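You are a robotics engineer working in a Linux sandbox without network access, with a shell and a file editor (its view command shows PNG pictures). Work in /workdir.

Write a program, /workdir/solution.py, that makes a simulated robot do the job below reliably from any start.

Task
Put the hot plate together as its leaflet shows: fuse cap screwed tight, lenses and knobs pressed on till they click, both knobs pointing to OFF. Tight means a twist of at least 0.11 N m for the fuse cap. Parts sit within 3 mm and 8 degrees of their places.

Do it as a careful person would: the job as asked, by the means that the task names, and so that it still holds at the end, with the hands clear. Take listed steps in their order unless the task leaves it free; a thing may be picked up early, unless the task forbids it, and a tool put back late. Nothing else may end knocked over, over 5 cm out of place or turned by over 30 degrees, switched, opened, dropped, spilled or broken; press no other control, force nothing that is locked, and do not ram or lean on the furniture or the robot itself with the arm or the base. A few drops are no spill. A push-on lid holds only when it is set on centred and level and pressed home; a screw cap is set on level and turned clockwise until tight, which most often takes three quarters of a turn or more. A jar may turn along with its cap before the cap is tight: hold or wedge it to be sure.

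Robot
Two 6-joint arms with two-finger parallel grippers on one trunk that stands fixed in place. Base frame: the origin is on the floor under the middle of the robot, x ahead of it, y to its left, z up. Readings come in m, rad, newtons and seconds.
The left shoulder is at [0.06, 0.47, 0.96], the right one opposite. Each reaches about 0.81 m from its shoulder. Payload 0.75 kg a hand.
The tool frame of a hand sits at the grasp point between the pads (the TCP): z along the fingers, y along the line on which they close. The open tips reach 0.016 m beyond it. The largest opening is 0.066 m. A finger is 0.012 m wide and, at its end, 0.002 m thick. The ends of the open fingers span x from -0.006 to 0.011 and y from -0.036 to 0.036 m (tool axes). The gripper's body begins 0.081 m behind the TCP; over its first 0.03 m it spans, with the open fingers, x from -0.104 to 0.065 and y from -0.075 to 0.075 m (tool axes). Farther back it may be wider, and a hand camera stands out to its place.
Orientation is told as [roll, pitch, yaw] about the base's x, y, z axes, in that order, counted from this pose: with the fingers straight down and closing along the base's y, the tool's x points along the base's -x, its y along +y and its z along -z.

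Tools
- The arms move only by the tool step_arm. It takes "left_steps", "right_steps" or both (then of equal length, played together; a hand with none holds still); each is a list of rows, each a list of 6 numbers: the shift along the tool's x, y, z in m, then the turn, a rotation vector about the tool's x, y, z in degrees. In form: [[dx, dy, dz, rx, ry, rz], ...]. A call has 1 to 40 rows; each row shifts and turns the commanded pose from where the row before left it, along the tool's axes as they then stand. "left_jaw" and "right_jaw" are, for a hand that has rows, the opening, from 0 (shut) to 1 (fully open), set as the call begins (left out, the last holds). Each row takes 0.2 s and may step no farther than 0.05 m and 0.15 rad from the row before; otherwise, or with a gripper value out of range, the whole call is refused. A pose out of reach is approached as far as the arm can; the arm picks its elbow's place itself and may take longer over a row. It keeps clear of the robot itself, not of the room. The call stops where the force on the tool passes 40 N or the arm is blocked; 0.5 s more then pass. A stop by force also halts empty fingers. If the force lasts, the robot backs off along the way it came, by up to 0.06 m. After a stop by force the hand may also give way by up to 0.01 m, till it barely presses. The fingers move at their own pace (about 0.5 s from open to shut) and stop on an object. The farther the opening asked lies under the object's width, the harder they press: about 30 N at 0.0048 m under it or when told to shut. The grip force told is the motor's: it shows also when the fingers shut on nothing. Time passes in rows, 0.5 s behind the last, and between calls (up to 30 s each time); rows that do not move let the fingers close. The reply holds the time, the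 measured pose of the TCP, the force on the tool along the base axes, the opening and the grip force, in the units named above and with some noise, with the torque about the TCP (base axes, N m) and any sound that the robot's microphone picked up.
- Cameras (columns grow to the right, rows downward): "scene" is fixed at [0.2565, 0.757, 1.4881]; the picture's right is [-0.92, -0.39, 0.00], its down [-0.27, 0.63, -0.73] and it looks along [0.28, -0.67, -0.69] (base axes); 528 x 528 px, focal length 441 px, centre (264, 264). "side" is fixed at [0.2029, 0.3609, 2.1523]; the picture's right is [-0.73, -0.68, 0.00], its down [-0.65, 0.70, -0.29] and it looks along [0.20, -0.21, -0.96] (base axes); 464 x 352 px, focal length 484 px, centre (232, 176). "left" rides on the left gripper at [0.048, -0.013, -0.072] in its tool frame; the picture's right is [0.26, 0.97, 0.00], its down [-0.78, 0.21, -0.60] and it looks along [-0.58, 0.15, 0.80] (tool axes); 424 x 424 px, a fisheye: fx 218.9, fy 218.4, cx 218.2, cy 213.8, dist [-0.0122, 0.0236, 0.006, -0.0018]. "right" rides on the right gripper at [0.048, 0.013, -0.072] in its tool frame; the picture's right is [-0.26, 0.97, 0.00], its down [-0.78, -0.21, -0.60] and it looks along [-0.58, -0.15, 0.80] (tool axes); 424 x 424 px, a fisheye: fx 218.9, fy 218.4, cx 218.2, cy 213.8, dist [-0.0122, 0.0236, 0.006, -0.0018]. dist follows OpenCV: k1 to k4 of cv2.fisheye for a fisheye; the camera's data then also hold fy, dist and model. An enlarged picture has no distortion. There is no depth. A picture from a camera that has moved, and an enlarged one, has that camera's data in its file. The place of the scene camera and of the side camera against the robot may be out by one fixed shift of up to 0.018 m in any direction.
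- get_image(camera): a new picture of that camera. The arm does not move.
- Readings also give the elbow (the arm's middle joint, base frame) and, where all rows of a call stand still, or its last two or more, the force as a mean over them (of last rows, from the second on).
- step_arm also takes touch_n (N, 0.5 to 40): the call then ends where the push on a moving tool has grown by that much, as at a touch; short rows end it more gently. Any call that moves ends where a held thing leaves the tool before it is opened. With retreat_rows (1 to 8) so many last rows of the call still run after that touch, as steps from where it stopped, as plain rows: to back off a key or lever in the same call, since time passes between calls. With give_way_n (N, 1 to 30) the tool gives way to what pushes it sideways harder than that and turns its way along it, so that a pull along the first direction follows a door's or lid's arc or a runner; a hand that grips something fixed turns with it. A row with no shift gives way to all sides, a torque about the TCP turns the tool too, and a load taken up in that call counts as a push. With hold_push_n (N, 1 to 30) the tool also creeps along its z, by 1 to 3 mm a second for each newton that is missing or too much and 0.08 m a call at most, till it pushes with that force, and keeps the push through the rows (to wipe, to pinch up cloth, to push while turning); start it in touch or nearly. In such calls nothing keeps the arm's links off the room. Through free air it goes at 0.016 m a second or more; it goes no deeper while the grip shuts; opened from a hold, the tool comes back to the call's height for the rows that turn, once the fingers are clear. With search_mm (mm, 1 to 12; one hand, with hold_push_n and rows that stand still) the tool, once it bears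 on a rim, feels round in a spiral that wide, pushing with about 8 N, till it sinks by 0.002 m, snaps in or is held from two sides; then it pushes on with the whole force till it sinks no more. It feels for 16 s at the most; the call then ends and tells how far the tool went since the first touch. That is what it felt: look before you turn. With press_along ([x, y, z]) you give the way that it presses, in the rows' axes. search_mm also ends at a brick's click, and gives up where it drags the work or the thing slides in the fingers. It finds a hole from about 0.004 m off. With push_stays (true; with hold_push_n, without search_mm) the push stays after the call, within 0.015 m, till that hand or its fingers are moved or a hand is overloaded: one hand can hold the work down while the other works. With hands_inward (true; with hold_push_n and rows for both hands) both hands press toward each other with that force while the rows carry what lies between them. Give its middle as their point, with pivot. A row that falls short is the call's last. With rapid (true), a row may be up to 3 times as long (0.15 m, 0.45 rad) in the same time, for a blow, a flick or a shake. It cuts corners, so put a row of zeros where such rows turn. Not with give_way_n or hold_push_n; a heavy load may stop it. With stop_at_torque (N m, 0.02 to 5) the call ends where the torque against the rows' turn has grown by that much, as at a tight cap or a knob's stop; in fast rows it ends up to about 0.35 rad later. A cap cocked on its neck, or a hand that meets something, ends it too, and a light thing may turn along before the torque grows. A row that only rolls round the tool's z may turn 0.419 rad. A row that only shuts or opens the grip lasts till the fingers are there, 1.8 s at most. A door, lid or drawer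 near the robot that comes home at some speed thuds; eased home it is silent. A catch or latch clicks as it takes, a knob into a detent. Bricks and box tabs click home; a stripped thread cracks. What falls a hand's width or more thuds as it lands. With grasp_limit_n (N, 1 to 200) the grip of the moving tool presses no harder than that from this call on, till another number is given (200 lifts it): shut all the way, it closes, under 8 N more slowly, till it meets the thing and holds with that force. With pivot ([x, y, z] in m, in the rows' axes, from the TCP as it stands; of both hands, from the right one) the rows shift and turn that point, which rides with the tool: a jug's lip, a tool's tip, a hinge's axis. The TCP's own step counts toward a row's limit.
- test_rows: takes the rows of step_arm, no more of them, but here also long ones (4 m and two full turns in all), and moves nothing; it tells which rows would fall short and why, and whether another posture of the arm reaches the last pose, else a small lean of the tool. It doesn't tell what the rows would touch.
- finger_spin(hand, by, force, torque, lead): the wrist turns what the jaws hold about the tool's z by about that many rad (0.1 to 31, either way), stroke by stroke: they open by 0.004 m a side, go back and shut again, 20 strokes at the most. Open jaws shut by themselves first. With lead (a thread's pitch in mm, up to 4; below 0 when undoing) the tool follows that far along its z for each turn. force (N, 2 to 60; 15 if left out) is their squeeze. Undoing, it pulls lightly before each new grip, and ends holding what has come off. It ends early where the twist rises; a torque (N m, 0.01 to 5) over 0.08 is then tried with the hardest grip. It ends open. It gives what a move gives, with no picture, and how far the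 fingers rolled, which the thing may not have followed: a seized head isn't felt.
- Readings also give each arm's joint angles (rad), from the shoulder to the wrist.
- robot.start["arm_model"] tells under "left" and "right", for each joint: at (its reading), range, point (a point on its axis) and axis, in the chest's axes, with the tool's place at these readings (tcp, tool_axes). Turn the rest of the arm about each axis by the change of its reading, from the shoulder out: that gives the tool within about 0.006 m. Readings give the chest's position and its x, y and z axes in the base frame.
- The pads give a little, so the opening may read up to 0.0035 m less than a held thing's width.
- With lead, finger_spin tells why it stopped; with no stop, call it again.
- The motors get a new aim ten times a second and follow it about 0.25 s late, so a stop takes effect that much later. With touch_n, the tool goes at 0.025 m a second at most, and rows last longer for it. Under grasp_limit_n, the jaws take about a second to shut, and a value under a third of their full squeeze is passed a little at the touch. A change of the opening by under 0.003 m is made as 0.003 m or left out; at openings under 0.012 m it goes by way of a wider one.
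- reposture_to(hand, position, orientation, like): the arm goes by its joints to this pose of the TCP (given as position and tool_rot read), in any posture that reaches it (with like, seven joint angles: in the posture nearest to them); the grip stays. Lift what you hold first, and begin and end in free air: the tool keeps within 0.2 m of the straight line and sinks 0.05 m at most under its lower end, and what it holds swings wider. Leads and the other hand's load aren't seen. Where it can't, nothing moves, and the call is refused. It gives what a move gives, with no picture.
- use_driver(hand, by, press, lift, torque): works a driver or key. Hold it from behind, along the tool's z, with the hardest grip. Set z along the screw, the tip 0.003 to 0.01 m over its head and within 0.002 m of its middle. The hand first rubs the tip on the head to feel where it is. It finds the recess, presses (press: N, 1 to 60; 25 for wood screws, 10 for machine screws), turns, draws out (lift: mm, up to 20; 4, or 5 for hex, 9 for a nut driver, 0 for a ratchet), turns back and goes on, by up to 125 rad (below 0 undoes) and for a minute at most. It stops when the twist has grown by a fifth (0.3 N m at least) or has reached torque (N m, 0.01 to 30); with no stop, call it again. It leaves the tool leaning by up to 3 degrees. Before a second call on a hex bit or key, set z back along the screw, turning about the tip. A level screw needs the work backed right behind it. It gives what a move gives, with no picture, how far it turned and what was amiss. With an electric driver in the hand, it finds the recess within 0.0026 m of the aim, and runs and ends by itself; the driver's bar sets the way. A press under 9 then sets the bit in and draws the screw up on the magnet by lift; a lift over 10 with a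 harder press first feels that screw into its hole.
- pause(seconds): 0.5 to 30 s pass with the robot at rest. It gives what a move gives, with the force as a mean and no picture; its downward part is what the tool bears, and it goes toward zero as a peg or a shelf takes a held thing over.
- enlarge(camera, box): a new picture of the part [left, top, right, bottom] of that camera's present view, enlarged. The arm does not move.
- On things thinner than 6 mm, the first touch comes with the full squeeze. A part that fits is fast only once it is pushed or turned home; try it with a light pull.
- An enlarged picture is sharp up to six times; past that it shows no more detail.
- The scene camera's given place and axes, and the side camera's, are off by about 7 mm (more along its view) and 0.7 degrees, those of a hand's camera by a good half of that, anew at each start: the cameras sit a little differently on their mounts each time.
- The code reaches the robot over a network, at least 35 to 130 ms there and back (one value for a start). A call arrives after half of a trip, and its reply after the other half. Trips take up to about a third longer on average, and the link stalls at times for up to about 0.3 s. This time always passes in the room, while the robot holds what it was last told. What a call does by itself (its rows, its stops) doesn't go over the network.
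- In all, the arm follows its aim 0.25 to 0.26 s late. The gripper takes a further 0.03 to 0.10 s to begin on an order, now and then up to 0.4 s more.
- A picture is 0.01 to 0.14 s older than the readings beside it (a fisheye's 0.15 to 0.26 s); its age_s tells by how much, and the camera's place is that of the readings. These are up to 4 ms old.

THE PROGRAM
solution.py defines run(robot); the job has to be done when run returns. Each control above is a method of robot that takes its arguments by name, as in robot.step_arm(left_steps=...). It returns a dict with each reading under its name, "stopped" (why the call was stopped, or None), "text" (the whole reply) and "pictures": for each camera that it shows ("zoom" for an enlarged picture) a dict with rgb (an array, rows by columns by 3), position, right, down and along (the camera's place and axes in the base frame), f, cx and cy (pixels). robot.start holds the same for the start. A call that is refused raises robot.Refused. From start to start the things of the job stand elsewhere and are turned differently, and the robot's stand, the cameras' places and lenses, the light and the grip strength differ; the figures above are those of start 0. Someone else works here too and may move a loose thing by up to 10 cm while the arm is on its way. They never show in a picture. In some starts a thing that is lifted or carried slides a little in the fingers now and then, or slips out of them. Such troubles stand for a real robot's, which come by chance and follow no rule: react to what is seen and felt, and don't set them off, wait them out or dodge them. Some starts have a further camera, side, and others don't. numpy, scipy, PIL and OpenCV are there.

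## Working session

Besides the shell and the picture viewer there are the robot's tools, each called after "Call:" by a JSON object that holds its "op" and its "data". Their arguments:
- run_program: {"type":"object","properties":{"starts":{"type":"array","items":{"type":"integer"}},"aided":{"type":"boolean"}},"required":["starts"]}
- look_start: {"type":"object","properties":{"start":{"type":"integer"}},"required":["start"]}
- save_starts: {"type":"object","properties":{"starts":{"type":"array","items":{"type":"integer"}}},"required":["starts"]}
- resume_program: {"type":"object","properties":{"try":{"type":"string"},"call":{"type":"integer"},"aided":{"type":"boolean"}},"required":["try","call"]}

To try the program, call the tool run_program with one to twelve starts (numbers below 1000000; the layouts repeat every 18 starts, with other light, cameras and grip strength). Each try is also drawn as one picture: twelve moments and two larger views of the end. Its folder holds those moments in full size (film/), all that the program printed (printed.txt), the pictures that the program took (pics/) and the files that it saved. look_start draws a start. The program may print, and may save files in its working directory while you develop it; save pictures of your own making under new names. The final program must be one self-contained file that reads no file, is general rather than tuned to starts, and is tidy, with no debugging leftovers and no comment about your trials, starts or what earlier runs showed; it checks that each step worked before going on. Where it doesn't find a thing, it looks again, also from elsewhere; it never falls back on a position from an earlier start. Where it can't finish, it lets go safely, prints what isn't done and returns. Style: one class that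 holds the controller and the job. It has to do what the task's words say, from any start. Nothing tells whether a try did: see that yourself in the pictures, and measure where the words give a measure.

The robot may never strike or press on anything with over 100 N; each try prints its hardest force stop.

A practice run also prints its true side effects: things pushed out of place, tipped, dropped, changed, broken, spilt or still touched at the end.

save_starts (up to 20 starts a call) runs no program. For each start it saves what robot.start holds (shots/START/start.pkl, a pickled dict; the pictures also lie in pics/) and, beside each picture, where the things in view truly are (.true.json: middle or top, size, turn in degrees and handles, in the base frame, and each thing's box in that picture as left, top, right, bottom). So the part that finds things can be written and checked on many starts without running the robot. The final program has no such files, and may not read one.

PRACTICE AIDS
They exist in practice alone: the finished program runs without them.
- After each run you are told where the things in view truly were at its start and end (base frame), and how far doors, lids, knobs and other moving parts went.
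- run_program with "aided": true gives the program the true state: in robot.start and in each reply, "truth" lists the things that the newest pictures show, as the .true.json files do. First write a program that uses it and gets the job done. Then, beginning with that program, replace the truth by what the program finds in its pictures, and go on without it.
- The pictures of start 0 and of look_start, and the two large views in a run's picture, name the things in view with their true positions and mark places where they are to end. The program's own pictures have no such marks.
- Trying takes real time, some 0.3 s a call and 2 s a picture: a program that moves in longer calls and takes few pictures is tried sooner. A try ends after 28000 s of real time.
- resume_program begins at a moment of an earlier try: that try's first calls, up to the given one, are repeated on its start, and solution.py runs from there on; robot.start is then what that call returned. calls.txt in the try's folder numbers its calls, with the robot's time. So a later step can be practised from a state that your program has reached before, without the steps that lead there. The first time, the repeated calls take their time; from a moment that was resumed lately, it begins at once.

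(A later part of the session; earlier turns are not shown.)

```bash
cd /workdir; cat src/30_robot.py
```

```text
class Setback(Exception):
    """A step did not work out as planned."""


class Failure(Exception):
    """The job cannot be finished."""


class Job:
    """The controller of both arms and the assembly job."""

    def __init__(self, robot):
        self.robot, self.reading, self.located, self.surveyed = robot, robot.start, False, False
        self.arms = {hand: self.make_arm(hand, 4 + 21 * k) for k, hand in enumerate(HANDS)}
        # Filter state: the plate's x, y, z, yaw; for each arm its joint offsets (6), its sag (3),
        # its camera's seat (6) and what these leave unexplained at the present pose (6).
        self.local_spread = np.r_[[.7 * MM] * 3, [.12 * DEG] * 3]
        spread = np.r_[np.array([1, 1.2, 1.2, 2.5, 2.5, 2.5, .5, .5, .5]) * DEG,
                       [3.5 * MM] * 3, [.4 * DEG] * 3, self.local_spread]
        self.state = np.zeros(46)
        self.cov = np.diag(np.r_[.02, .02, .02, 4 * DEG, spread, spread] ** 2)
        self.doubt = self.cov.copy()  # what may be called into question when a picture surprises
        self.random = np.random.default_rng(0)
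        self.shapes, self.bench = make_shapes(), np.eye(4)  # the furniture's pose in the plate's frame
        self.sounds, self.wood = [], .36
        # A part's T is its pose in the plate's frame; its merit tells how well it was seen there (0: not at all).
        self.parts = [Record(name=name, shape=self.shapes[name], T=pose([*FUSE_RING, BOARD]), hint=name == 'fuse',
                             merit=0., tried=[], turned=0., tight=False, done=False) for name, _, _ in STEPS]

    # ---------------------------------------------------------------- where things truly are

    def make_arm(self, hand, first):
        start = self.robot.start
        model = start['arm_model'][hand]
        shoulder, elbow, wrist = np.array(model['point'])[[1, 3, 5]]
        upper = elbow - shoulder
        q = np.array(model['at'])[JOINTS]
        arm = Record(shoulder=shoulder + np.round(start['chest position'], 3),
                     sense=np.sign(model['axis'][0][2]), limits=np.array(model['range'])[JOINTS],
                     links=[np.linalg.norm(v) for v in (upper, wrist - elbow, model['tcp'] - wrist)],
                     crank=np.arctan2(upper @ np.cross(model['axis'][1], Z), upper[2]) - q[1],
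                     q=q, aim=q.copy(), slack=PLAY / 2, held=None, parked=False,
                     offsets=slice(first, first + 6), sag=slice(first + 6, first + 9),
                     seat=slice(first + 9, first + 15), local=slice(first + 15, first + 21))
        arm.camera = inverse(arm_forward(arm, q)) @ make_view(start['pictures'][hand]).T
        return arm

    def plate(self, state=None):
        state = self.state if state is None else state
        return pose(state[:3], state[3] * Z)

    def joint_errors(self, arm, q, state):
        lean = np.sin([q[1] + arm.crank, q[1] + q[2], q[1] + q[2] + q[4]])
        errors = state[arm.offsets].copy()
        errors[[1, 2, 4]] += state[arm.sag] * np.cumsum(lean[::-1])[::-1] / [3, 2, 1]
        return errors

    def tool(self, hand, state=None):
        """The tool's true pose."""
        arm, state = self.arms[hand], self.state if state is None else state
        return nudge(arm_forward(arm, arm.q + self.joint_errors(arm, arm.q, state)), state[arm.local])

    def camera(self, hand, state=None):
        arm, state = self.arms[hand], self.state if state is None else state
        return self.tool(hand, state) @ nudge(arm.camera, state[arm.seat])

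    def joints_for(self, hand, T):
        """The joint readings at which the tool truly is at T."""
        arm = self.arms[hand]
        q = arm_inverse(arm, nudge(T, -self.state[arm.local]))
        return q - self.joint_errors(arm, q, self.state)

    def place_of(self, part):
        for hand, arm in self.arms.items():
            if arm.held is part:
                return self.tool(hand) @ part.in_hand
        return self.plate() @ part.T

    def floor_under(self, points):
        """The height of the table, the parts board or the hot plate under points of the plate's frame."""
        on_board = np.all(abs(carry(inverse(self.bench), points)[..., :2] - BOARD_MIDDLE) < BOARD_HALF, -1)
        return np.where(np.all(abs(points[..., :2]) < PLATE_HALF, -1), 0, np.where(on_board, BOARD, TABLE))

    def inset(self, points):
        """How far points of the plate's frame lie behind the table's front edge."""
        return carry(inverse(self.bench), points)[..., 0] - TABLE_FRONT

    def opening(self, hand):
        return self.reading[hand + '_grip_width']

    # ---------------------------------------------------------------- moving

    def read_joints(self, hand, reply):
        """The joint readings, refined by the finer reading of the tool's pose."""
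        arm, q = self.arms[hand], np.array(reply[hand + '_joint angles'])[JOINTS]
        turn = Rotation.from_euler('xyz', reply[hand + '_tool_rot']).as_matrix() * [-1, 1, -1]
        weight = np.array([5., 5, 5, 1, 1, 1])
        J = weight[:, None] * sensitivity(lambda q: arm_forward(arm, q), q)
        miss = weight * gap(pose(reply[hand + '_position'], turn), arm_forward(arm, q))
        return q + np.linalg.solve(J.T @ J + np.eye(6), J.T @ miss)

    def take_reading(self, reply):
        self.reading = reply
        self.sounds += str(reply.get('heard', '')).replace(',', ' ').split()
        for hand, arm in self.arms.items():
            q = self.read_joints(hand, reply)
            travel = gap(arm_forward(arm, q), arm_forward(arm, arm.q))
            keep = np.exp(-np.linalg.norm(travel * [1, 1, 1, .15, .15, .15]) / .2)
            self.state[arm.local] *= keep
            self.cov[arm.local] *= keep
            self.cov[:, arm.local] *= keep
            self.cov[arm.local, arm.local] += np.diag(self.local_spread ** 2 * (1 - keep ** 2))
            arm.q = q

    def play(self, hand, aims, opening=None, rest=0, **options):
        """Sends the arm through joint aims. Tells whether it got through them all."""
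        arm, rows = self.arms[hand], []
        before, aimed = arm.q, arm.aim
        aims = [np.r_[aim[:2], max(aim[2], arm.crank + LEAST_BEND / 2), aim[3:]] for aim in aims]
        for start, end in zip([arm.aim, *aims], aims):
            step = gap(arm_forward(arm, end), arm_forward(arm, start))
            cuts = int(max(np.linalg.norm(step[:3]) / .047, np.linalg.norm(step[3:]) / .14)) + 1
            poses = [arm_forward(arm, q) for q in np.linspace(start, end, cuts + 1)]
            rows += [(gap(inverse(a) @ b, np.eye(4)) / [1, 1, 1, DEG, DEG, DEG]).tolist()
                     for a, b in zip(poses, poses[1:])]
            arm.aim, arm.slack = end, np.clip(arm.slack - (end - start), 0, PLAY)
        rows += [[0.] * 6] * rest
        if opening is not None:
            options[hand + '_jaw'] = float(np.clip(opening / FULL_OPENING, 0, 1))
        for first in range(0, len(rows), 40):
            reply = self.robot.step_arm(**{hand + '_steps': rows[first:first + 40]}, **options)
            self.take_reading(reply)
            stopped = reply['stopped'] or any('out of reach' in key for key in reply)
            if stopped:
                arm.aim, arm.slack = arm.q.copy(), PLAY / 2
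            if arm.held and self.opening(hand) < max(.4 * arm.held.shape.width, arm.held.shape.width - 4.5 * MM):
                self.lose(hand)
            if stopped:
                return False
        if len(aims) == 1:
            moved = (arm.q - before) * ((arm.q - before) * (arm.aim - aimed) >= 0)
            arm.slack = np.where(moved > .002, 0, np.where(moved < -.002, PLAY, arm.slack))
        return True

    def lose(self, hand):
        """Notes that a hand's part has slipped out, and where it may have fallen."""
        part = self.arms[hand].held
        part.T, part.merit, part.hint = inverse(self.plate()) @ self.place_of(part), 0., True
        part.T[2, 3] = min(part.T[2, 3], self.floor_under(part.T[:3, 3]))
        self.arms[hand].held = None
        raise Setback('it slipped out of the fingers')

    def follow(self, hand, path, least=0., **options):
        """Leads the joints along a path of readings, taking up their dead bands at each turn."""
        arm = self.arms[hand]
        aims, aim, slack = [], arm.aim, arm.slack
        for ahead in np.diff([arm.q, *path], axis=0):
            moving = abs(ahead) > least + 1e-4
            taken = moving * np.where(ahead > 0, slack, slack - PLAY)
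            aim, slack = aim + moving * ahead + taken, slack - taken
            aims.append(aim)
        return self.play(hand, aims, **options)

    def straight(self, hand, start, end, stride=.03):
        """The path on which the tool goes straight from start to end."""
        step = gap(end, start)
        cuts = int(max(np.linalg.norm(step[:3]) / stride, np.linalg.norm(step[3:]) / .1)) + 1
        return [self.joints_for(hand, nudge(start, step * (k + 1) / cuts)) for k in range(cuts)]

    def go(self, hand, T, stride=.03, **options):
        return self.follow(hand, self.straight(hand, self.tool(hand), T, stride), **options)

    def lifted(self, hand, T, level):
        """T, raised till the gripper and what it holds are above level."""
        held = self.arms[hand].held
        points = [*tool_points(FULL_OPENING)] + ([carry(held.in_hand, held.shape.hull)] if held else [])
        return raised(T, max(0., level - carry(T, np.vstack(points))[:, 2].min()))

    def travel(self, hand, T, **options):
        """Goes up, swings over everything and comes down to T; the other hand makes way."""
        arm = self.arms[hand]
        for other in HANDS:
            if other != hand and not self.arms[other].parked:
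                self.park(other)
        arm.parked = False
        level = self.state[2] + self.ground()[0].max() + 18 * MM if self.located else .9
        here = self.tool(hand)
        start, end = self.lifted(hand, here, level), self.lifted(hand, T, level)
        first, last = self.joints_for(hand, start), self.joints_for(hand, end)
        path = self.straight(hand, here, start)
        cuts = int(np.max(abs(last - first) / [.055, .07, .1, .12, .12, .12])) + 1
        for t in np.arange(1, cuts + 1) / cuts:
            q = first + t * (last - first)
            over = arm_forward(arm, q + self.joint_errors(arm, q, self.state))
            over[2, 3] = start[2, 3] + t * (end[2, 3] - start[2, 3])
            q[:5] = np.r_[self.joints_for(hand, self.lifted(hand, over, level))[:3], q[3:5]]
            q[2] = max(q[2], min(first[2], last[2], .6))
            path.append(q)
        path[-1:] = [last] + self.straight(hand, end, T)
        if not self.follow(hand, path, **options):
            raise Setback('the arm was stopped on its way')
        self.tare(hand)

    def tare(self, hand):
        """Notes that the hand hangs free, so that pushes can be reckoned from here."""
        arm = self.arms[hand]
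        arm.aim = arm.q + PLAY / 2 - arm.slack

    def park(self, hand):
        self.arms[hand].parked = True
        others = {other: arm.parked for other, arm in self.arms.items()}
        for arm in self.arms.values():
            arm.parked = True
        self.travel(hand, leaning([.33, .47 * HANDS[hand], 1.02], 0, 0))
        for other, parked in others.items():
            self.arms[other].parked = parked

    def settle(self, hand, T, tolerance=1 * MM, point=TIP, height=1.):
        """Creeps up on T till a point of the tool is within tolerance of its place, or nearly so."""
        for slack in np.r_[1, 1, 1, np.linspace(1.2, 2.4, 7)]:
            miss = carry(T, point) - carry(self.tool(hand), point)
            askew = np.linalg.norm(gap(T, self.tool(hand))[3:])
            if np.linalg.norm(miss * [1, 1, height]) < slack * tolerance and askew < slack * 1.2 * DEG:
                return
            self.go(hand, T, least=FINE)
        raise Setback('the hand does not get to its place')

    def set_opening(self, hand, opening, **options):
        self.play(hand, [], opening, rest=1, **options)

    # ---------------------------------------------------------------- looking

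    def hidden_pixels(self, hand, view):
        """The pixels that the hand's own fingers may hide."""
        mask = np.zeros(view.rgb.shape[:2], np.uint8)
        tool = self.tool(hand)
        for side in (-1, 1):
            for near, far in zip(FINGER, FINGER[1:]):
                cuts = np.linspace(near, far, 4)
                for pair in zip(cuts, cuts[1:]):
                    cover(mask, view, carry(tool, [[x, side * (self.opening(hand) / 2 + y), z]
                                                   for z, low, high, thick in pair
                                                   for x in (low, high) for y in (0, thick)]))
        doubt = np.sqrt(np.diag(self.cov)[self.arms[hand].seat][:3].max())
        size = 2 * int(min(view.f[0] * (doubt + .3 * MM) / .09, 40) + 1) + 1
        mask = cv2.dilate(mask, cv2.getStructuringElement(cv2.MORPH_ELLIPSE, (size, size)))
        if view.dist is not None:
            rows, columns = np.indices(mask.shape)
            mask[np.hypot(columns - view.c[0], rows - view.c[1]) > 1.1 * view.f[0]] = 1
        return mask.astype(np.float32)

    def picture(self, hand, about=None, radius=.03):
        """A picture from a hand's camera; with about, enlarged to a ball round that point."""
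        if about is None:
            view = make_view(self.robot.get_image(camera=hand)['pictures'][hand])
        else:
            wide = make_view(self.robot.start['pictures'][hand])
            wide.T, size = self.camera(hand), wide.rgb.shape[0]
            half = np.clip(wide.f[0] * radius / np.linalg.norm(about - wide.T[:3, 3]), size / 12, size / 3)
            middle = np.clip(project(wide, about), half, size - half)
            box = np.round(np.r_[middle - half, middle + half]).astype(int).tolist()
            view = make_view(self.robot.enlarge(camera=hand, box=box)['pictures']['zoom'])
        view.hand, view.T = hand, self.camera(hand)
        view.hidden = self.hidden_pixels(hand, view)
        return view

    def absorb(self, jacobian, step, information):
        """Kalman update by a measured nudge of a pose. A great surprise loosens the filter first."""
        for _ in range(4):
            weight = np.linalg.solve(information @ jacobian @ self.cov @ jacobian.T + np.eye(6), information)
            if step @ weight @ step < 25:
                break
            self.cov = self.cov + .03 * self.doubt
        gain = self.cov @ jacobian.T @ np.linalg.solve(information @ jacobian @ self.cov @ jacobian.T + np.eye(6), information)
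        self.state = self.state + gain @ step
        self.cov = self.cov - gain @ jacobian @ self.cov
        self.cov = (self.cov + self.cov.T) / 2

    def match(self, view, body, edges, tries=12, **options):
        """Fits a body's edges to a picture, beginning at the pose body(state) that the filter expects.

        While the fit is poor, it is tried again from places round about.
        """
        def relative(state):
            return inverse(self.camera(view.hand, state)) @ body(state) @ inverse(expected)

        expected = inverse(self.camera(view.hand)) @ body(self.state)
        jacobian, edges = sensitivity(relative, self.state), carry_edges(expected, edges)
        own, image, best = Record(**{**vars(view), 'T': np.eye(4)}), paleness(view.rgb), None
        for count in range(tries):
            prior = jacobian @ (self.cov + count * .02 * self.doubt) @ jacobian.T
            prior += np.diag(np.r_[[.3 * MM] * 3, [.05 * DEG] * 3] ** 2)
            step = min(count, 1) * np.linalg.cholesky(prior) @ self.random.normal(0, .7, 6)
            if count % 2:
                step = .3 * step + best.step
            fit = fit_outline(own, image, lambda T: carry_edges(T, edges), np.eye(4), prior, step, **options)
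            if best is None or fit.agree > 1.1 * best.agree + 3:
                best = fit
            if best.share > .8:
                break
        best.good, best.update = best.share > .65, (jacobian, best.measured, best.information)
        return best

    def match_plate(self, view, tries=12):
        hidden = view.hidden.copy()
        mounted = [part.name for part in self.parts if part.done]
        for part in self.parts:
            if part.merit and self.floor_under(part.T[:3, 3]) == 0 or part is self.arms[view.hand].held:
                cover(hidden, view, carry(self.place_of(part), part.shape.hull))
        return self.match(Record(**{**vars(view), 'hidden': hidden}), self.plate, plate_edges(mounted), tries)

    def match_fingers(self, hand):
        """Tells the filter where the camera sees its own fingertips."""
        view = self.picture(hand, carry(self.tool(hand), [4 * MM, 0, 8 * MM]), 24 * MM)
        view.hidden = 0 * view.hidden
        fit = self.match(view, lambda state: self.tool(hand, state), finger_edges(hand, self.opening(hand)),
                         coarse=True, least=15, finest=3.)
        if fit.good and fit.seen > 50:
            self.absorb(*fit.update)
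            return True
        return False

    def look(self, hand):
        """A picture whose pose, and with it the filter, is set right by the hot plate in it."""
        view, before = self.picture(hand), self.plate()
        match = self.match_plate(view)
        if match.good:
            self.absorb(*match.update)
        elif match.seen > 150 and match.share < .35:
            self.find_plate(view)
        if self.surveyed:  # where the hot plate has slid, the rest has stayed behind
            before[2, 3] = self.state[2]
            back = inverse(self.plate()) @ before
            for part in self.parts:
                part.T = back @ part.T if self.floor_under(part.T[:3, 3]) < 0 else part.T
            self.bench = back @ self.bench
        view.T = self.camera(hand)
        return view

    def find_plate(self, view):
        """Searches a whole picture for the hot plate, which is not known yet or has been shifted."""
        state, cov, tried = self.state.copy(), self.cov.copy(), []
        for k in (0, 1, 3):
            self.cov[k] = self.cov[:, k] = self.doubt[k]
        for guess in plate_guesses(view, [state[2]] if self.located else np.arange(.72, .91, .03)):
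            self.state[:4] = guess
            tried.append((self.match_plate(view, 4), guess))
        match, self.state[:4] = max(tried, key=lambda t: t[0].agree)
        if match.agree < max(120, .72 * match.seen):
            self.state, self.cov = state, cov
            return False
        self.absorb(*match.update)
        self.located = True
        return True
```

```bash
cd /workdir; cat src/35_find.py src/40_plan.py
```

```text
    # ---------------------------------------------------------------- finding the parts

    def fit_part(self, view, shape, T, prior):
        """Fits a part's outline, and gives the fit a merit by which to compare it with others."""
        holder = carry(self.plate(), [ROW, FUSE_HOLDER, 8 * MM])
        sunk = shape.kind == 'fuse' and np.linalg.norm((T[:3, 3] - holder)[:2]) < 8 * MM

        def outline(T):
            edges = part_edges(shape, T, view)
            return [column[edges[0][:, 2] >= min(holder[2], edges[0][:, 2].max())] for column in edges] if sunk else edges

        least, finest = (5, 3.) if view.dist is None else (10, 2.)
        fit = fit_outline(view, view.rgb, outline, T, prior, signed=False, coarse=True, least=least, finest=finest)
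        fit.colour = None if shape.kind in ('element', 'fuse') else colour_agreement(view, shape, fit.T, self.wood)
        fit.pointer = pointer_angle(view, fit.T) if shape.kind == 'knob' else None
        fit.merit = fit.share + fit.agree / 250 + (fit.colour or 0) + .3 * (fit.pointer is not None)
        angle = element_angle(view, shape, fit.T) if shape.kind == 'element' and fit.share > .45 else fit.pointer
        fit.T = fit.T @ pose(turn=(angle or 0) * Z)
        fit.sure = (fit.share > (.57 if shape.large else .53) and (fit.colour is None or fit.colour > .4)
                    and fit.seen > .5 * len(outline(fit.T)[0]))
        return fit

    def fit_loose(self, view, shape, T, shifts, turns):
        """Fits a part that lies about; resting flat is preferred where it suits the picture."""
        fit = self.fit_part(view, shape, T, spread_of(T, pose(carry(T, shape.middle)), shifts, turns))
        back = inverse(self.plate())
        T = at_rest(shape, back @ fit.T, carry(back, view.T[:3, 3]), self.floor_under)
        if T is None:
            return fit
        T = self.plate() @ T
        flat = self.fit_part(view, shape, T, spread_of(T, pose(T[:3, 3]), (2, 2, .6), (.6, .6, 3)))
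        flat.merit += .15 if shape.large else .38
        return max(fit, flat, key=lambda fit: fit.merit)

    def best_fit(self, view, shape, middle, expected=None):
        """The best fit of a part, lying any way up, whose middle is near a point."""
        fits = [] if expected is None else [self.fit_loose(view, shape, expected, 3, 4)]
        for turns in attitudes(shape):
            if not shape.large or not any(fit.sure and fit.share > .63 for fit in fits):
                for turn in turns:
                    T = pose(middle, self.state[3] * Z) @ turn @ pose(-shape.height / 2 * Z)
                    fits.append(self.fit_loose(view, shape, T, 8 if shape.large else 4, (8, 8, 12)))
        return max(fits, key=lambda fit: fit.merit)

    def note(self, part, fit):
        """Keeps where a part was seen. What looks the same when turned keeps its former turn."""
        T = inverse(self.plate()) @ fit.T
        if part.shape.kind == 'fuse' and T[:3, 2] @ (Z if T[2, 2] ** 2 > .25 else part.T[:3, 2]) < 0:
            T = T @ pose(part.shape.height * Z, np.pi * X)
        if not part.shape.keyed or part.shape.kind == 'knob' and fit.pointer is None:
            R = T[:3, :3].T @ part.T[:3, :3]
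            T = T @ pose(turn=np.arctan2(R[1, 0] - R[0, 1], R[0, 0] + R[1, 1]) * Z)
        part.T, part.merit = T, fit.merit

    def top_view(self, view, height):
        """Points at a height over the furniture, their colours where nothing known is in the way,
        and whether furniture lies behind them."""
        hidden = view.hidden.copy()
        known = [carry(part.T, part.shape.hull) for part in self.parts if part.merit] + plate_marks()
        for hull in known:
            cover(hidden, view, carry(self.plate(), hull))
        points = np.dstack([np.moveaxis(np.indices(MAP_SIZE), 0, -1) * MAP_CELL + MAP_CORNER, np.zeros(MAP_SIZE)])
        points[..., 2] = self.floor_under(points) + height
        sight = carry(inverse(self.plate()), view.T[:3, 3]) - points
        colours = sample(np.where(hidden[..., None] > 0, np.nan, view.rgb), project(view, carry(self.plate(), points)))

        def crossing(z):
            return points + sight * ((z - points[..., 2]) / sight[..., 2])[..., None]

        unseen = (unit(sight)[..., 2] < .68) | (self.inset(points) < -25 * MM) | (abs(points[..., 1]) > .53)
        for z in np.linspace(BOARD, 0, 7):
            unseen |= (points[..., 2] < z) & (self.floor_under(crossing(z)) == 0)
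        colours[unseen] = np.nan
        return points, colours, self.inset(crossing(TABLE)) > 0

    def spots_for(self, view, shape):
        """Points of the plate's frame at which a picture shows the colour and size of a part."""
        points, colours, backed = self.top_view(view, .7 * shape.height)
        floor, light = np.where(np.isfinite(colours[..., 0]), self.floor_under(points), np.nan), colours.mean(-1)
        if np.sum(floor == BOARD) > 2000:
            self.wood = max(.95 * np.percentile(warmth(colours[floor == BOARD]), 92), .3)
        marked = tint(colours, shape.colour, self.wood)
        if shape.colour == 'grey' and np.any(floor == 0):
            marked[floor == 0] *= np.clip(4 - 5 * light[floor == 0] / np.median(light[floor == 0]), 0, 1)
        return [points[tuple(cell)] - .2 * shape.height * Z for cell in spots(marked, backed, shape)]

    def identify(self, hand, view, shape, spot):
        """Takes what is at a spot for the loose part, of that colour and size, that suits it best."""
        spot, fits = carry(self.plate(), spot), []
        if not shape.large:
            view = self.picture(hand, spot, 35 * MM)
        rivals = {part.name: part.shape for part in self.parts if not part.done and part.shape.look == shape.look}
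        for name, rival in rivals.items():
            fit = self.best_fit(view, rival, spot)
            middle = carry(inverse(self.plate()) @ fit.T, rival.middle)
            kin = [part for part in self.parts if part.name == name and not part.done]
            same = [part for part in kin
                    if part.merit and np.linalg.norm(carry(part.T, rival.middle) - middle) < 1.7 * rival.radius]
            part = min(same or kin, key=lambda part: part.merit)
            if fit.sure and self.inset(middle) > .5 * rival.radius:
                fits.append((fit.merit - .2 * (self.surveyed and part.merit > 0 and not same), part, fit))
        if fits:
            _, part, fit = max(fits, key=lambda entry: entry[0])
            if fit.merit > part.merit:
                self.note(part, fit)

    def sight(self, hand, parts, most=4):
        """Looks out for parts from where a hand is: by their colours, and where they were last."""
        view, tried = self.look(hand), []
        for part in parts:
            last = carry(part.T, part.shape.height / 2 * Z)
            toward = carry(self.plate(), last)
            if (part.hint and not part.merit and unit(view.T[:3, 3] - toward)[2] > .8
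                    and sample(view.hidden, project(view, toward[None]), 1.)[0] == 0):
                self.identify(hand, view, part.shape, last)
            if part.merit and part.shape.kind in ('fuse', 'bowl', 'element') or part.merit > 2:
                continue
            candidates = self.spots_for(view, part.shape)[:3 * most]
            candidates.sort(key=lambda spot: part.hint and np.linalg.norm(spot - last) > .14)
            for spot in candidates[:most]:
                if all(look != part.shape.look or np.linalg.norm(spot - at) > part.shape.radius for look, at in tried):
                    tried.append((part.shape.look, spot))
                    self.identify(hand, view, part.shape, spot)
                if part.merit > 2:
                    break

    def vantage(self, hand, x, y, z, heading, tilt):
        side = HANDS[hand]
        return self.plate() @ leaning([x, y * side, z], heading * side * DEG, tilt * DEG)

    def locate_plate(self):
        for x, y, z in ((.4, .14, 1.05), (.32, .1, 1.), (.45, .2, 1.), (.36, .25, 1.1), (.5, .1, 1.1)):
            for hand, side in HANDS.items():
                self.travel(hand, leaning([x, y * side, z], -25 * DEG * side, 15 * DEG), rest=1)
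                if self.find_plate(self.picture(hand)):
                    return hand
        raise Failure('the hot plate was not found')

    def survey(self):
        """Finds the hot plate and the parts, and learns how far each arm is off its readings."""
        for hand in sorted(HANDS, key=self.locate_plate().__ne__):
            for count, vantage in enumerate(VANTAGES[:6]):
                self.travel(hand, self.vantage(hand, *vantage), rest=1)
                self.sight(hand, [part for part in self.parts if count and (part.name != 'fuse' or count < 3)])
            for y in (.05, .13, -.02):
                self.travel(hand, self.vantage(hand, -.09, y, .045, -45, 25), opening=33 * MM, rest=1)
                self.look(hand)
                if self.match_fingers(hand):
                    break
        # From here on only the hot plate may slide, and the arms' local errors may be greater than thought.
        self.surveyed, self.doubt[2, 2] = True, 0
        for arm in self.arms.values():
            self.doubt[arm.offsets] = self.doubt[arm.sag] = self.doubt[arm.seat] = 0
            self.doubt[arm.local] *= 16

    def search(self, part):
        """Looks for a part from where the hands are, then from one place after another."""
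        for hand, arm in self.arms.items():
            if not arm.parked:
                self.sight(hand, [part])
        places = [(hand, self.vantage(hand, *vantage)) for hand in HANDS for vantage in VANTAGES]
        places.sort(key=lambda place: np.linalg.norm((place[1] - self.place_of(part))[:2, 3]))
        for count, (hand, T) in enumerate(places + [(hand, pose([-.02, .03, -.02]) @ T) for hand, T in places]):
            if part.merit:
                return
            self.travel(hand, T, opening=FULL_OPENING, rest=1)
            self.sight(hand, [part], 4 + count // 6)
        if not part.merit:
            raise Failure(f'the {part.name} was not found')

    # ---------------------------------------------------------------- planning

    def ground(self, without=None, margin=1):
        """Height maps, grown by margin cells, of what the fingers and the gripper's body have to stay above."""
        levels = fixed_levels(self.bench)
        for part in self.parts:
            if part is not without and part.merit and all(part is not arm.held for arm in self.arms.values()):
                for block in part.shape.blocks:
                    paint(levels, carry(part.T, block))
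        near, far = cells(np.array([BOARD_MIDDLE - BOARD_HALF, BOARD_MIDDLE + BOARD_HALF]) + [[0, -.02], [.02, .02]])
        cluttered = np.maximum(levels, 0)
        cluttered[:near[1], far[0]:far[1]] = levels[:near[1], far[0]:far[1]]
        cluttered[:near[0]] = levels[:near[0]]
        return cv2.dilate(levels, np.ones((1 + 2 * margin,) * 2)), cv2.dilate(cluttered, np.ones((5 + 4 * margin,) * 2))

    def awkwardness(self, hand, poses, opening, ground):
        """A cost for each tool pose in the plate's frame; infinite where the hand cannot be."""
        arm, costs = self.arms[hand], np.full(len(poses), np.inf)
        which = np.flatnonzero(poses[:, 2, 2] < -.45)
        if not len(which):
            return costs
        T = self.plate() @ poses[which]
        q, above = (arm_inverse(arm, raised(T, h)) - self.state[arm.offsets] for h in (0, 55 * MM))
        bend = np.minimum(q[:, 2], above[:, 2] + .1) - arm.crank
        fits = (bend > .45) & (q[:, 2] < 2.6) & (abs(q[:, 3]) < 1.7) & (np.minimum(q, above)[:, 4] > .22)
        fits &= np.all((q > arm.limits[:, 0] + .1) & (q < arm.limits[:, 1] - .1), 1)
        if not fits.any():
            return costs
        which, q, bend, T = which[fits], q[fits], bend[fits], T[fits]
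        corners = HAND_CORNERS @ np.swapaxes(T[:, :3, :3], 1, 2) + T[:, None, :3, 3] + (arm_forward(arm, q[0]) - T[0])[:3, 3]
        room = np.linalg.norm(np.maximum(corners[..., ::2] - TRUNK, 0), axis=-1).min(1)
        T, tight = poses[which], np.where(room < 28 * MM, np.inf, np.maximum(4 - room / (11 * MM), 0))
        for points, levels, least, easy in zip(tool_points(opening), ground, (.8 * MM, 4 * MM), (2 * MM, 15 * MM)):
            points = points @ np.swapaxes(T[:, :3, :3], 1, 2) + T[:, None, :3, 3]
            room = np.min(points[..., 2] - levels[cells(points)], 1, initial=1.)
            tight = tight + np.where(room < least, np.inf, np.maximum(1 - room / easy, 0))
        costs[which] = (tight + 3 * np.arccos(np.clip(-T[:, 2, 2], -1, 1)) ** 2 + 8 * np.maximum(.85 - bend, 0) ** 2
                        + .3 * q[:, 3] ** 2 + .1 * q[:, 5] ** 2 + 2 * np.maximum(.6 - q[:, 4], 0) ** 2)
        return costs

    def grasp_costs(self, shape, T, ground, spare):
        """Costs by hand, grip, tilt and heading of holding a part at T, the fingers spare off it."""
        poses = (T @ shape.grasps).reshape(-1, 4, 4)
        opening = shape.width + 2 * spare
        costs = np.array([self.awkwardness(hand, poses, opening, ground) for hand in HANDS])
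        if not np.isfinite(costs).any():
            return costs.reshape(2, *shape.grasps.shape[:3])
        wider = np.array([self.awkwardness(hand, poses, opening + 8 * MM, ground) for hand in HANDS])
        return (costs + np.isinf(wider)).reshape(2, *shape.grasps.shape[:3]) + shape.unease

    def resting_places(self, part, ground):
        """Poses in which a part can be set down to be taken anew."""
        shape, yaws = part.shape, np.arange(0, 360, 30) * DEG
        if shape.kind == 'element':
            return [self.bench @ pose([*STANDS[shape.size], BOARD], yaw * Z) for yaw in yaws]
        if shape.kind == 'bowl':
            return []
        window = np.ones((int(2 * (shape.radius + shape.height / 2 + 4 * MM) / MAP_CELL),) * 2)
        uneven = cv2.dilate(ground[0], window) - cv2.erode(ground[0], window)
        spots = [np.array([x, y, 0.]) for x in (-.18, -.14, -.1, -.05) for y in np.arange(-.38, .39, .02)]
        spots = [spot + ground[0][cells(spot)] * Z for spot in spots
                 if uneven[cells(spot)] == 0 and abs(ground[0][cells(spot)] - BOARD) < MM]
        chosen = []
        for spot in sorted(spots, key=lambda spot: np.linalg.norm(spot - part.T[:3, 3])):
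            if all(np.linalg.norm(spot - other) > .075 for other in chosen):
                chosen.append(spot)
        places = [pose(spot, yaw * Z) for spot in chosen for yaw in yaws[:12 if shape.keyed else 1]]
        if part.T[2, 2] < .5:
            lying = pose(shape.radius * Z, np.pi / 2 * Y) @ pose(-shape.middle)
            places += [pose(spot, yaw * Z) @ lying for spot in chosen for yaw in yaws]
        return places

    def next_hop(self, part, seat):
        """The first move on the easiest way to bring a part to its seat."""
        shape, ground = part.shape, self.ground(part)

        def merged(costs):
            return (costs if shape.keyed else costs.min(-1, keepdims=True)).ravel()

        source = np.minimum(self.grasp_costs(shape, part.T, ground, 3 * MM),
                            self.grasp_costs(shape, part.T, self.ground(part, 0), 1.5 * MM) + 8)
        for hand, T in part.tried:
            likeness = np.sum((part.T @ shape.grasps)[..., :3, :3] * T[:3, :3], (-1, -2)) - 2
            source[list(HANDS).index(hand)] += np.maximum(likeness, 0)
        target = self.grasp_costs(shape, seat, ground, 3 * MM)
        ways = [(merged(source) + 2 * merged(target), seat, target)]
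        if ways[0][0].min() > 7:
            places = self.resting_places(part, ground)
            stops = [self.grasp_costs(shape, T, ground, 3 * MM) for T in places]
            table = np.array([merged(costs) for costs in stops]).reshape(len(stops), ways[0][0].size)
            onward = np.min(table + 2 * merged(target), 1) + 4
            by_two = np.min(table + np.min(table + onward[:, None], 0, initial=np.inf), 1) + 4
            ways += [(merged(source) + row + rest, T, costs)
                     for row, rest, T, costs in zip(table, np.minimum(onward, by_two), places, stops)]
        costs, goal, there = min(ways, key=lambda way: way[0].min())
        if np.isinf(costs.min()):
            part.merit, part.hint = 0., True
            raise Setback('no hand can take it as it lies')
        hand, grip, tilt, heading = np.unravel_index(costs.argmin(), (*source.shape[:3], costs.size // source[..., 0].size))
        taking, putting = (heading if shape.keyed else c[hand, grip, tilt].argmin() for c in (source, there))
        return Record(part=part, hand=list(HANDS)[hand], cost=costs.min(), final=goal is seat,
                      grasp=shape.grasps[grip, tilt, taking],
                      goal=goal @ shape.grasps[grip, tilt, putting] @ inverse(shape.grasps[grip, tilt, taking]))

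    def best_goal(self, hand, goal, free):
        """The pose nearest to goal, if free turned about the vertical, to which the held part can be brought."""
        part = self.arms[hand].held
        yaws = np.arange(-180, 180, 10) * DEG if free else np.zeros(1)
        middle = carry(goal, part.shape.middle)
        goals = np.array([pose(middle, yaw * Z) @ pose(-middle) @ goal for yaw in yaws])
        costs = self.awkwardness(hand, goals @ inverse(part.in_hand), part.shape.width + 4 * MM, self.ground(part))
        costs += .5 * abs(yaws) + .5 * (yaws != 0)
        return goals[costs.argmin()] if np.isfinite(costs.min()) else None

    def best_stroke(self, part):
        """The hand, and its poses in the plate's frame, for turning a part clockwise where it stands."""
        costs = self.grasp_costs(part.shape, part.T, self.ground(part), 4 * MM)
        worst = np.maximum.accumulate([np.roll(costs, k, -1) for k in range(13)])
        lengths = np.arange(13).reshape(-1, 1, 1, 1, 1)
        worst = np.where(lengths < 3, np.inf, worst + 20 / (lengths + 1))
        length, hand, grip, tilt, first = np.unravel_index(worst.argmin(), worst.shape)
        if np.isinf(worst.min()):
            raise Setback('no hand can turn it')
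        return list(HANDS)[hand], part.T @ part.shape.grasps[grip, tilt, first - np.arange(length + 1)]

    def best_lean(self, part, top):
        """The hand, and its fingertips' most upright pose in the plate's frame, for reaching a point."""
        ground, ways = self.ground(part), []
        for hand, arm in self.arms.items():
            outward = carry(inverse(self.plate()), arm.shoulder) - top
            heading = np.arctan2(-outward[1], -outward[0])
            poses = np.array([leaning(top, heading, tilt) for tilt in np.arange(0, 45, 2.5) * DEG])
            costs = self.awkwardness(hand, poses @ pose(-TIP), 0, ground)
            ways.append((costs.min() + .3 * arm.parked, hand, poses[costs.argmin()]))
        cost, hand, T = min(ways, key=lambda way: way[0])
        if np.isinf(cost):
            raise Setback('no hand reaches it')
        return hand, T
```

```bash
cd /workdir; cat src/50_handle.py
```

```text
    # ---------------------------------------------------------------- handling

    def close_look(self, hand, part, doubt, anchor=True):
        """A picture that shows a part well."""
        shape = part.shape
        if anchor or shape.large:
            view = self.look(hand)
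        if shape.large:
            return view
        return self.picture(hand, carry(self.place_of(part), shape.middle), np.hypot(shape.radius, shape.height / 2) + doubt)

    def check_place(self, hand, part):
        """Measures a loose part anew, whichever way up it is."""
        view = self.close_look(hand, part, 10 * MM)
        T = self.place_of(part)
        fit = self.best_fit(view, part.shape, carry(T, part.shape.height / 2 * Z), T)
        stayed = np.linalg.norm(gap(fit.T, T)[:3]) < 5 * MM and fit.T[:3, 2] @ T[:3, 2] > .995
        if not (fit.sure or stayed and fit.share > .38 and (fit.colour is None or fit.colour > .3)):
            part.merit, part.hint = 0., True
            raise Setback('it is not where it was')
        self.note(part, fit)

    def check_grip(self, hand, shifts, turns):
        """Measures how the held part sits in the fingers; if it has slid, more widely."""
        part = self.arms[hand].held
        view = self.close_look(hand, part, 6 * MM)
        T, pads = self.place_of(part), self.tool(hand) @ pose(TIP - 3 * MM * Z)
        fits = [self.fit_part(view, part.shape, T, spread_of(T, pads, shifts, turns))]
        if fits[0].share < .55:
            for turn in (0, -15, 15, -35, 35):
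                slid = pads @ pose(turn=turn * DEG * Y) @ inverse(pads) @ T
                fits.append(self.fit_part(view, part.shape, slid, spread_of(slid, pads, (4, .5, 4), (3, 10, 6))))
                fits[-1].merit -= .1
        fit = max(fits, key=lambda fit: fit.merit)
        if fit.share < .35:
            raise Setback('it cannot be made out in the fingers')
        part.in_hand = inverse(self.tool(hand)) @ fit.T

    def free_opening(self, hand, part, T):
        """How far the fingers can open round a part with the tool at T, in the plate's frame."""
        ground = self.ground(part)
        for spare in np.array([7, 5, 3.5, 2.5]) * MM:
            if np.isfinite(self.awkwardness(hand, T[None], part.shape.width + 2 * spare + 2 * MM, ground)[0]):
                break
        return part.shape.width + 2 * spare

    def take(self, hop):
        hand, part, shape = hop.hand, hop.part, hop.part.shape

        def grasp():
            return self.plate() @ part.T @ hop.grasp

        planned = part.T @ hop.grasp
        part.tried.append((hand, planned))
        self.travel(hand, raised(grasp(), 45 * MM), opening=self.free_opening(hand, part, planned), rest=1)
        self.check_place(hand, part)
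        shift, turn = np.linalg.norm(gap(part.T @ hop.grasp, planned).reshape(2, 3), axis=1)
        cramped = np.isinf(self.awkwardness(hand, (part.T @ hop.grasp)[None], self.opening(hand), self.ground(part))[0])
        if shift > (4 * MM if cramped else 10 * MM) or turn > 8 * DEG:
            raise Setback('it lies otherwise than was thought')
        clear = carry(self.place_of(part), shape.hull)[:, 2].max() + 7 * MM - carry(grasp(), TIP)[2]
        self.go(hand, raised(grasp(), min(clear, 45 * MM)), rest=1)
        view, T = self.close_look(hand, part, 5 * MM, anchor=False), self.place_of(part)
        fit = self.fit_part(view, shape, T, spread_of(T, pose(T[:3, 3]), (1.5, 1.5, 1), (1, 1, 1.5)))
        if fit.share < .35:
            raise Setback('it is not where it was')
        self.note(part, fit)
        self.settle(hand, raised(grasp(), min(clear, 45 * MM)), 1.5 * MM, height=.3)
        for _ in range(2):
            self.go(hand, raised(grasp(), 2.5 * MM), stride=5 * MM)
            if (self.tool(hand) - grasp())[2, 3] < 8 * MM:
                break
        else:
            raise Setback('something is in the way of the fingers')
        self.settle(hand, grasp(), 1 * MM, height=.7)
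        part.in_hand = inverse(self.tool(hand)) @ self.place_of(part)
        part.in_hand[1, 3] = inverse(hop.grasp)[1, 3]
        self.set_opening(hand, 0)
        if abs(self.opening(hand) - shape.width) > min(3 * MM, .6 * shape.width):
            self.set_opening(hand, self.free_opening(hand, part, planned))
            raise Setback('the fingers missed it')
        self.arms[hand].held = part

    def lift(self, hand, height):
        """Raises a hand. It lets go of what does not come along."""
        start = self.tool(hand)
        self.go(hand, raised(start, height), stride=8 * MM, rest=1)
        if self.arms[hand].held and (self.tool(hand) - start)[2, 3] < .2 * height:
            self.let_go(hand)
            raise Setback('it is stuck')

    def push(self, hand, force, point, rest=None):
        """Makes a point of the tool push straight down where it is at the joint readings rest."""
        arm = self.arms[hand]
        rest = arm.q if rest is None else rest
        give = -force * sensitivity(lambda q: arm_forward(arm, q) @ pose(point), rest)[2] / STIFFNESS
        return self.play(hand, [rest + give + np.clip(2 * give, -PLAY / 2, PLAY / 2)], rest=2)

    def lower(self, hand, goal, grip, entry):
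        """Lowers what is at grip in the tool's frame toward goal till something bears it.

        It is steered till it is in past the height entry. Tells its height over goal.
        """
        def here():
            return self.tool(hand) @ grip

        def patience():
            return 1.5 * MM if height < 3 * MM else 7 * MM if self.reading[hand + '_contact_force'][2] > 6 else 14 * MM

        height, owed = here()[2, 3] - goal[2, 3], 0.
        while owed < patience() and height > -3 * MM:
            inside = height < entry - 5 * MM
            step = max(3 * MM, inside * (height - 3 * MM) / 3)
            target = raised(goal, height - step)
            target[:2, 3] += (.7 if inside else .3) * (here() - goal)[:2, 3]
            self.go(hand, target @ inverse(grip), least=FINE)
            if np.linalg.norm((here() - goal)[:2, 3]) > 12 * MM:
                raise Setback('the hand is pushed aside')
            sunk = height - (here()[2, 3] - goal[2, 3])
            height, owed = height - sunk, 0. if sunk > .6 * step else owed + step - sunk
        return height

    def bring(self, hand, goal, entry, free):
        """Carries the held part to over the place where it enters. Tells the goal as it can be reached."""
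        part = self.arms[hand].held
        height = entry + (30 * MM if part.shape.large else 18 * MM)
        for _ in range(4):
            self.travel(hand, raised(self.plate() @ goal, height) @ inverse(part.in_hand), rest=1)
            self.check_grip(hand, (1.5, .5, 1.5), (3, 4, 5))
            goal = self.best_goal(hand, goal, free)
            if goal is None:
                raise Setback('it cannot be set in as it is held')
            if np.linalg.norm(gap(self.plate() @ goal, self.place_of(part))[3:]) < 7 * DEG:
                break
        return goal

    def set_in(self, hand, goal, entry):
        """Lowers the held part onto or into its place, trying round about where it catches."""
        part = self.arms[hand].held
        plugged, capping = (entry > 0 and part.shape.kind == kind for kind in ('element', 'cap'))
        lip = 4 * MM if capping else entry  # the cap has room round the fuse, and fits closely only on the holder

        def over(height):
            return raised(self.plate() @ goal, height) @ inverse(part.in_hand)

        # Pins that land short of their holes are swung into them as the element gives in the fingers.
        short = -.8 * MM * plugged * unit(np.cross(self.tool(hand)[:3, 1], Z))
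        for shift in np.vstack([np.zeros((2, 3)), ring(1.2 * MM, 0, 4)[0]]) + short:
            self.go(hand, over(entry + 10 * MM), stride=6 * MM)
            self.settle(hand, over(entry + 6 * MM), 1.5 * MM, part.in_hand[:3, 3], height=.3)
            self.check_grip(hand, (.8, .3, .8), (1, 1.5, 1))
            if capping:
                self.go(hand, over(lip + 6 * MM), stride=3 * MM)
            self.settle(hand, pose(shift) @ over(lip + 3 * MM), .8 * MM, part.in_hand[:3, 3], height=.3)
            self.tare(hand)
            height = self.lower(hand, pose(shift) @ self.plate() @ goal, part.in_hand, lip)
            if plugged:
                return self.work_in(hand, goal)
            if 3.5 * MM < height < lip - 1 * MM:
                height = self.lower(hand, self.plate() @ goal, part.in_hand, lip)
            aside = np.linalg.norm((self.place_of(part) - self.plate() @ goal)[:2, 3])
            if height + capping * (aside - 1.3 * MM) < 3.5 * MM:
                return
            self.push(hand, 0, TIP)
            self.go(hand, raised(self.tool(hand), entry + 10 * MM - height), stride=4 * MM)
        raise Setback('it does not go in')

    def pins_off(self, part, seat):
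        """How far an element's pins are from their place."""
        return carry(inverse(self.plate() @ seat) @ self.place_of(part), part.shape.pins) - part.shape.pins

    def work_in(self, hand, goal):
        """Draws and swings an element, bearing on it lightly, till its pins drop into their holes; then centres it."""
        part, start, trim = self.arms[hand].held, self.tool(hand), np.zeros(6)
        for _ in range(9):
            self.check_grip(hand, (1, .5, 1), (2, 5, 2))
            seat, miss = self.plate() @ goal, self.pins_off(part, goal)
            _, aside, height = carry(inverse(seat), self.place_of(part)[:3, 3])
            if miss[2] > 6 * MM:
                trim -= np.r_[seat[:3, :2] @ [miss[0], .5 * aside], (miss[1] - .5 * aside) / part.shape.pins[0] * Z]
                trim = np.clip(trim, *np.outer([-1, 1], [7 * MM] * 3 + [6 * DEG] * 3))
                for swing in (2, -2, 0):
                    hub = nudge(start @ pose(TIP), trim + np.r_[0, 0, 0, swing * DEG * Z])
                    self.push(hand, 5, TIP, self.joints_for(hand, hub @ pose(-TIP)))
            elif abs(aside) > 1.3 * MM or height > 3 * MM:
                self.push(hand, 0, TIP)
                swing = np.r_[-aside * seat[:3, 1] + (3 * MM - height) * Z, aside / part.shape.pins[0] * Z]
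                hub = nudge(self.tool(hand) @ pose(TIP), swing)
                for _ in range(2):
                    self.go(hand, hub @ pose(-TIP), least=FINE)
                self.lower(hand, raised(hub, -3 * MM), pose(TIP), 0.)
            else:
                return

    def let_go(self, hand):
        arm = self.arms[hand]
        part = arm.held
        self.push(hand, 1.5, TIP)
        part.T = inverse(self.plate()) @ self.place_of(part)
        here, arm.held = self.tool(hand), None
        self.set_opening(hand, self.free_opening(hand, part, inverse(self.plate()) @ here))
        for height in (4, 12, 35):
            self.go(hand, raised(here, height * MM), stride=8 * MM)

    def put_aside(self, hand):
        """Sets the held part down where there is room."""
        part = self.arms[hand].held
        for place in [part.T, *self.resting_places(part, self.ground(part))]:
            goal = self.best_goal(hand, place, False)
            if goal is not None:
                self.travel(hand, raised(self.plate() @ goal, 12 * MM) @ inverse(part.in_hand), rest=1)
                self.lower(hand, self.plate() @ goal, part.in_hand, 0.)
                return self.let_go(hand)
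        raise Setback('there is no place to set it down')

    def move(self, hop, entry):
        """Takes a part and sets it down at the hop's goal."""
        hand, part = hop.hand, hop.part
        self.take(hop)
        if hop.final and part.shape.kind == 'element' and np.all(abs(self.pins_off(part, hop.goal)) < 7 * MM):
            self.work_in(hand, hop.goal)
        else:
            self.lift(hand, 30 * MM)
            self.set_in(hand, self.bring(hand, hop.goal, entry, part.shape.kind != 'element'), entry)
        if hop.final and part.shape.kind in ('lens', 'knob'):
            self.press(hand, part.in_hand[:3, 3], 24)
        self.let_go(hand)
        part.tried = []

    # ---------------------------------------------------------------- making fast

    def snapped(self):
        return [sound for sound in ['pop', *self.sounds] if sound in ('snap', 'pop')][-1] == 'snap'

    def press(self, hand, point, most, rocking=0):
        """Pushes down harder and harder, without drifting aside, till it snaps or something gives way.

        At the full force it then rocks for so many steps.
        """
        arm, start = self.arms[hand], carry(self.tool(hand), point)
        rest, trim, force = arm.q, np.zeros(3), 4.
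        sideways = np.linalg.pinv(sensitivity(lambda q: arm_forward(arm, q) @ pose(point), rest)[:2] * [1, 0, 0, 2, 2, 0])
        sideways = sideways * np.c_[[1, 0, 0, 2, 2, 0]]
        for count in range(int(most / 2.5) + rocking):
            drift = carry(self.tool(hand), point) - start
            if self.snapped() or drift[2] < -3 * MM or np.linalg.norm(drift[:2]) > 5 * MM:
                break
            hard = self.reading[hand + '_contact_force'][2] > most
            force += -1 if hard else 2.5
            trim -= .7 * drift
            rock = .9 * MM * np.array([np.cos(count), np.sin(count)]) * (count > most / 2.5)
            if hard and not rocking or not self.push(hand, min(force, most + 6), point, rest + sideways @ (trim[:2] + rock)):
                break

    def press_home(self, part, seat):
        """Presses on a part's top with shut fingers till it clicks."""
        hand, top = self.best_lean(part, carry(seat, part.shape.height * Z))
        grip = pose(TIP + 4 * MM * X * min(1, np.arccos(min(1, -top[2, 2])) / .1))
        self.travel(hand, raised(self.plate() @ top, 12 * MM) @ inverse(grip), opening=0, rest=1)
        self.look(hand)
        for shift in np.vstack([np.zeros(3), ring(1.2 * MM, 0, 4)[0]]):
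            goal = pose(shift) @ self.plate() @ top
            self.settle(hand, raised(goal, 5 * MM) @ inverse(grip), 1 * MM, height=.3)
            self.tare(hand)
            if self.lower(hand, goal, grip, 0.) < -2.5 * MM:
                break
            self.press(hand, grip[:3, 3], 31, rocking=8)
            self.push(hand, 1.5, grip[:3, 3])
            self.go(hand, raised(self.tool(hand), 10 * MM), stride=5 * MM)
            if self.snapped():
                break
        self.go(hand, raised(self.tool(hand), 30 * MM), stride=8 * MM, opening=part.shape.width + 20 * MM)
        return hand

    def straddle(self, hand, part, T):
        """Brings the open fingers round a part that stands on the hot plate."""
        self.travel(hand, raised(self.plate() @ T, 30 * MM), opening=part.shape.width + 14 * MM, rest=1)
        self.look(hand)
        self.settle(hand, raised(self.plate() @ T, 20 * MM), 2 * MM, height=.3)
        self.go(hand, raised(self.plate() @ T, 3 * MM), stride=6 * MM)

    def sweep(self, hand, poses, **options):
        return self.follow(hand, [self.joints_for(hand, self.plate() @ T) for T in poses], **options)

    def stroke(self, hand, part, poses, squeeze, limit=np.inf):
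        """Grips at the first pose, unless squeeze is 0, turns through the others and opens.

        Tells the twist after every third pose. It ends where that passes limit, before the pads roll off.
        """
        self.look(hand)
        self.settle(hand, self.plate() @ poses[0], 1.2 * MM)
        self.tare(hand)
        if squeeze:
            self.set_opening(hand, 0, grasp_limit_n=squeeze)
        twists, gripped = [], not squeeze or abs(self.opening(hand) - part.shape.width) < 3 * MM
        for first in range(1, len(poses), 3):
            gripped = gripped and self.sweep(hand, raised(poses[first:first + 3], -.5 * MM), rest=2)
            twists.append((Z - self.tool(hand)[:3, 2]) / 2 @ self.reading[hand + '_torque'])
            astray = carry(self.tool(hand), TIP) - carry(self.plate() @ poses[first:first + 3][-1], TIP)
            if not gripped or twists[-1] > limit or np.linalg.norm(astray) > 5 * MM:
                break
        if not gripped:
            self.lift(hand, 25 * MM)
        self.set_opening(hand, part.shape.width + 14 * MM, grasp_limit_n=200)
        if not gripped:
            raise Setback('the fingers slid off it')
        return twists

    def screw_tight(self, part, seat):
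        """Turns the cap clockwise till it holds against the fingers in several strokes running.

        A first stroke with open fingers tells what the arm's own friction reads as.
        """
        part.T = raised(seat, -2 * MM)
        hand, poses = self.best_stroke(part)
        self.straddle(hand, part, poses[0])
        twists = self.stroke(hand, part, poses, 0)
        free, held, squeeze = list(twists), 0, 22.
        while not part.tight and part.turned < MOST_TURN:
            self.sweep(hand, poses[:3 * len(twists)][::-1])
            limit = np.median(free) + TIGHT
            twists = self.stroke(hand, part, poses, squeeze, limit)
            part.turned += 30 * DEG * len(twists)
            free += [twist for twist in twists if twist < limit]
            held = (held if len(twists) < 3 else 0) + 1 if twists[-1] > limit else 0
            excess = twists[-1] - limit + TIGHT
            part.tight = held >= (2 if excess > 2 * TIGHT else 3) and part.turned > LEAST_TURN
            if held > 1 or part.turned > 1.7 * LEAST_TURN:
                squeeze = min(squeeze * np.clip(2.3 * TIGHT / max(excess, .01), 1, 1.35), 60)
        self.lift(hand, 35 * MM)
        part.T = raised(seat, -3 * MM)
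        return hand

    def turn_to_off(self, part, seat):
        """Turns a knob back by what its line is off, and by what the fingers lose."""
        off = np.arctan2(part.T[1, 0], part.T[0, 0])
        part.T = seat @ pose(turn=off * Z)
        hand, poses = self.best_stroke(part)
        turn = -np.sign(off) * min(abs(off) + 3 * DEG, 10 * DEG * (len(poses) - 1))
        spare = int((len(poses) - 1 - abs(turn) / (10 * DEG)) / 2)
        first = poses[spare if off > 0 else -1 - spare]
        self.straddle(hand, part, first)
        turns = [seat @ pose(turn=angle * Z) @ inverse(seat) for angle in np.linspace(0, turn, 4)]
        self.stroke(hand, part, np.array(turns) @ first, 200)
        self.lift(hand, 35 * MM)
        return hand
```

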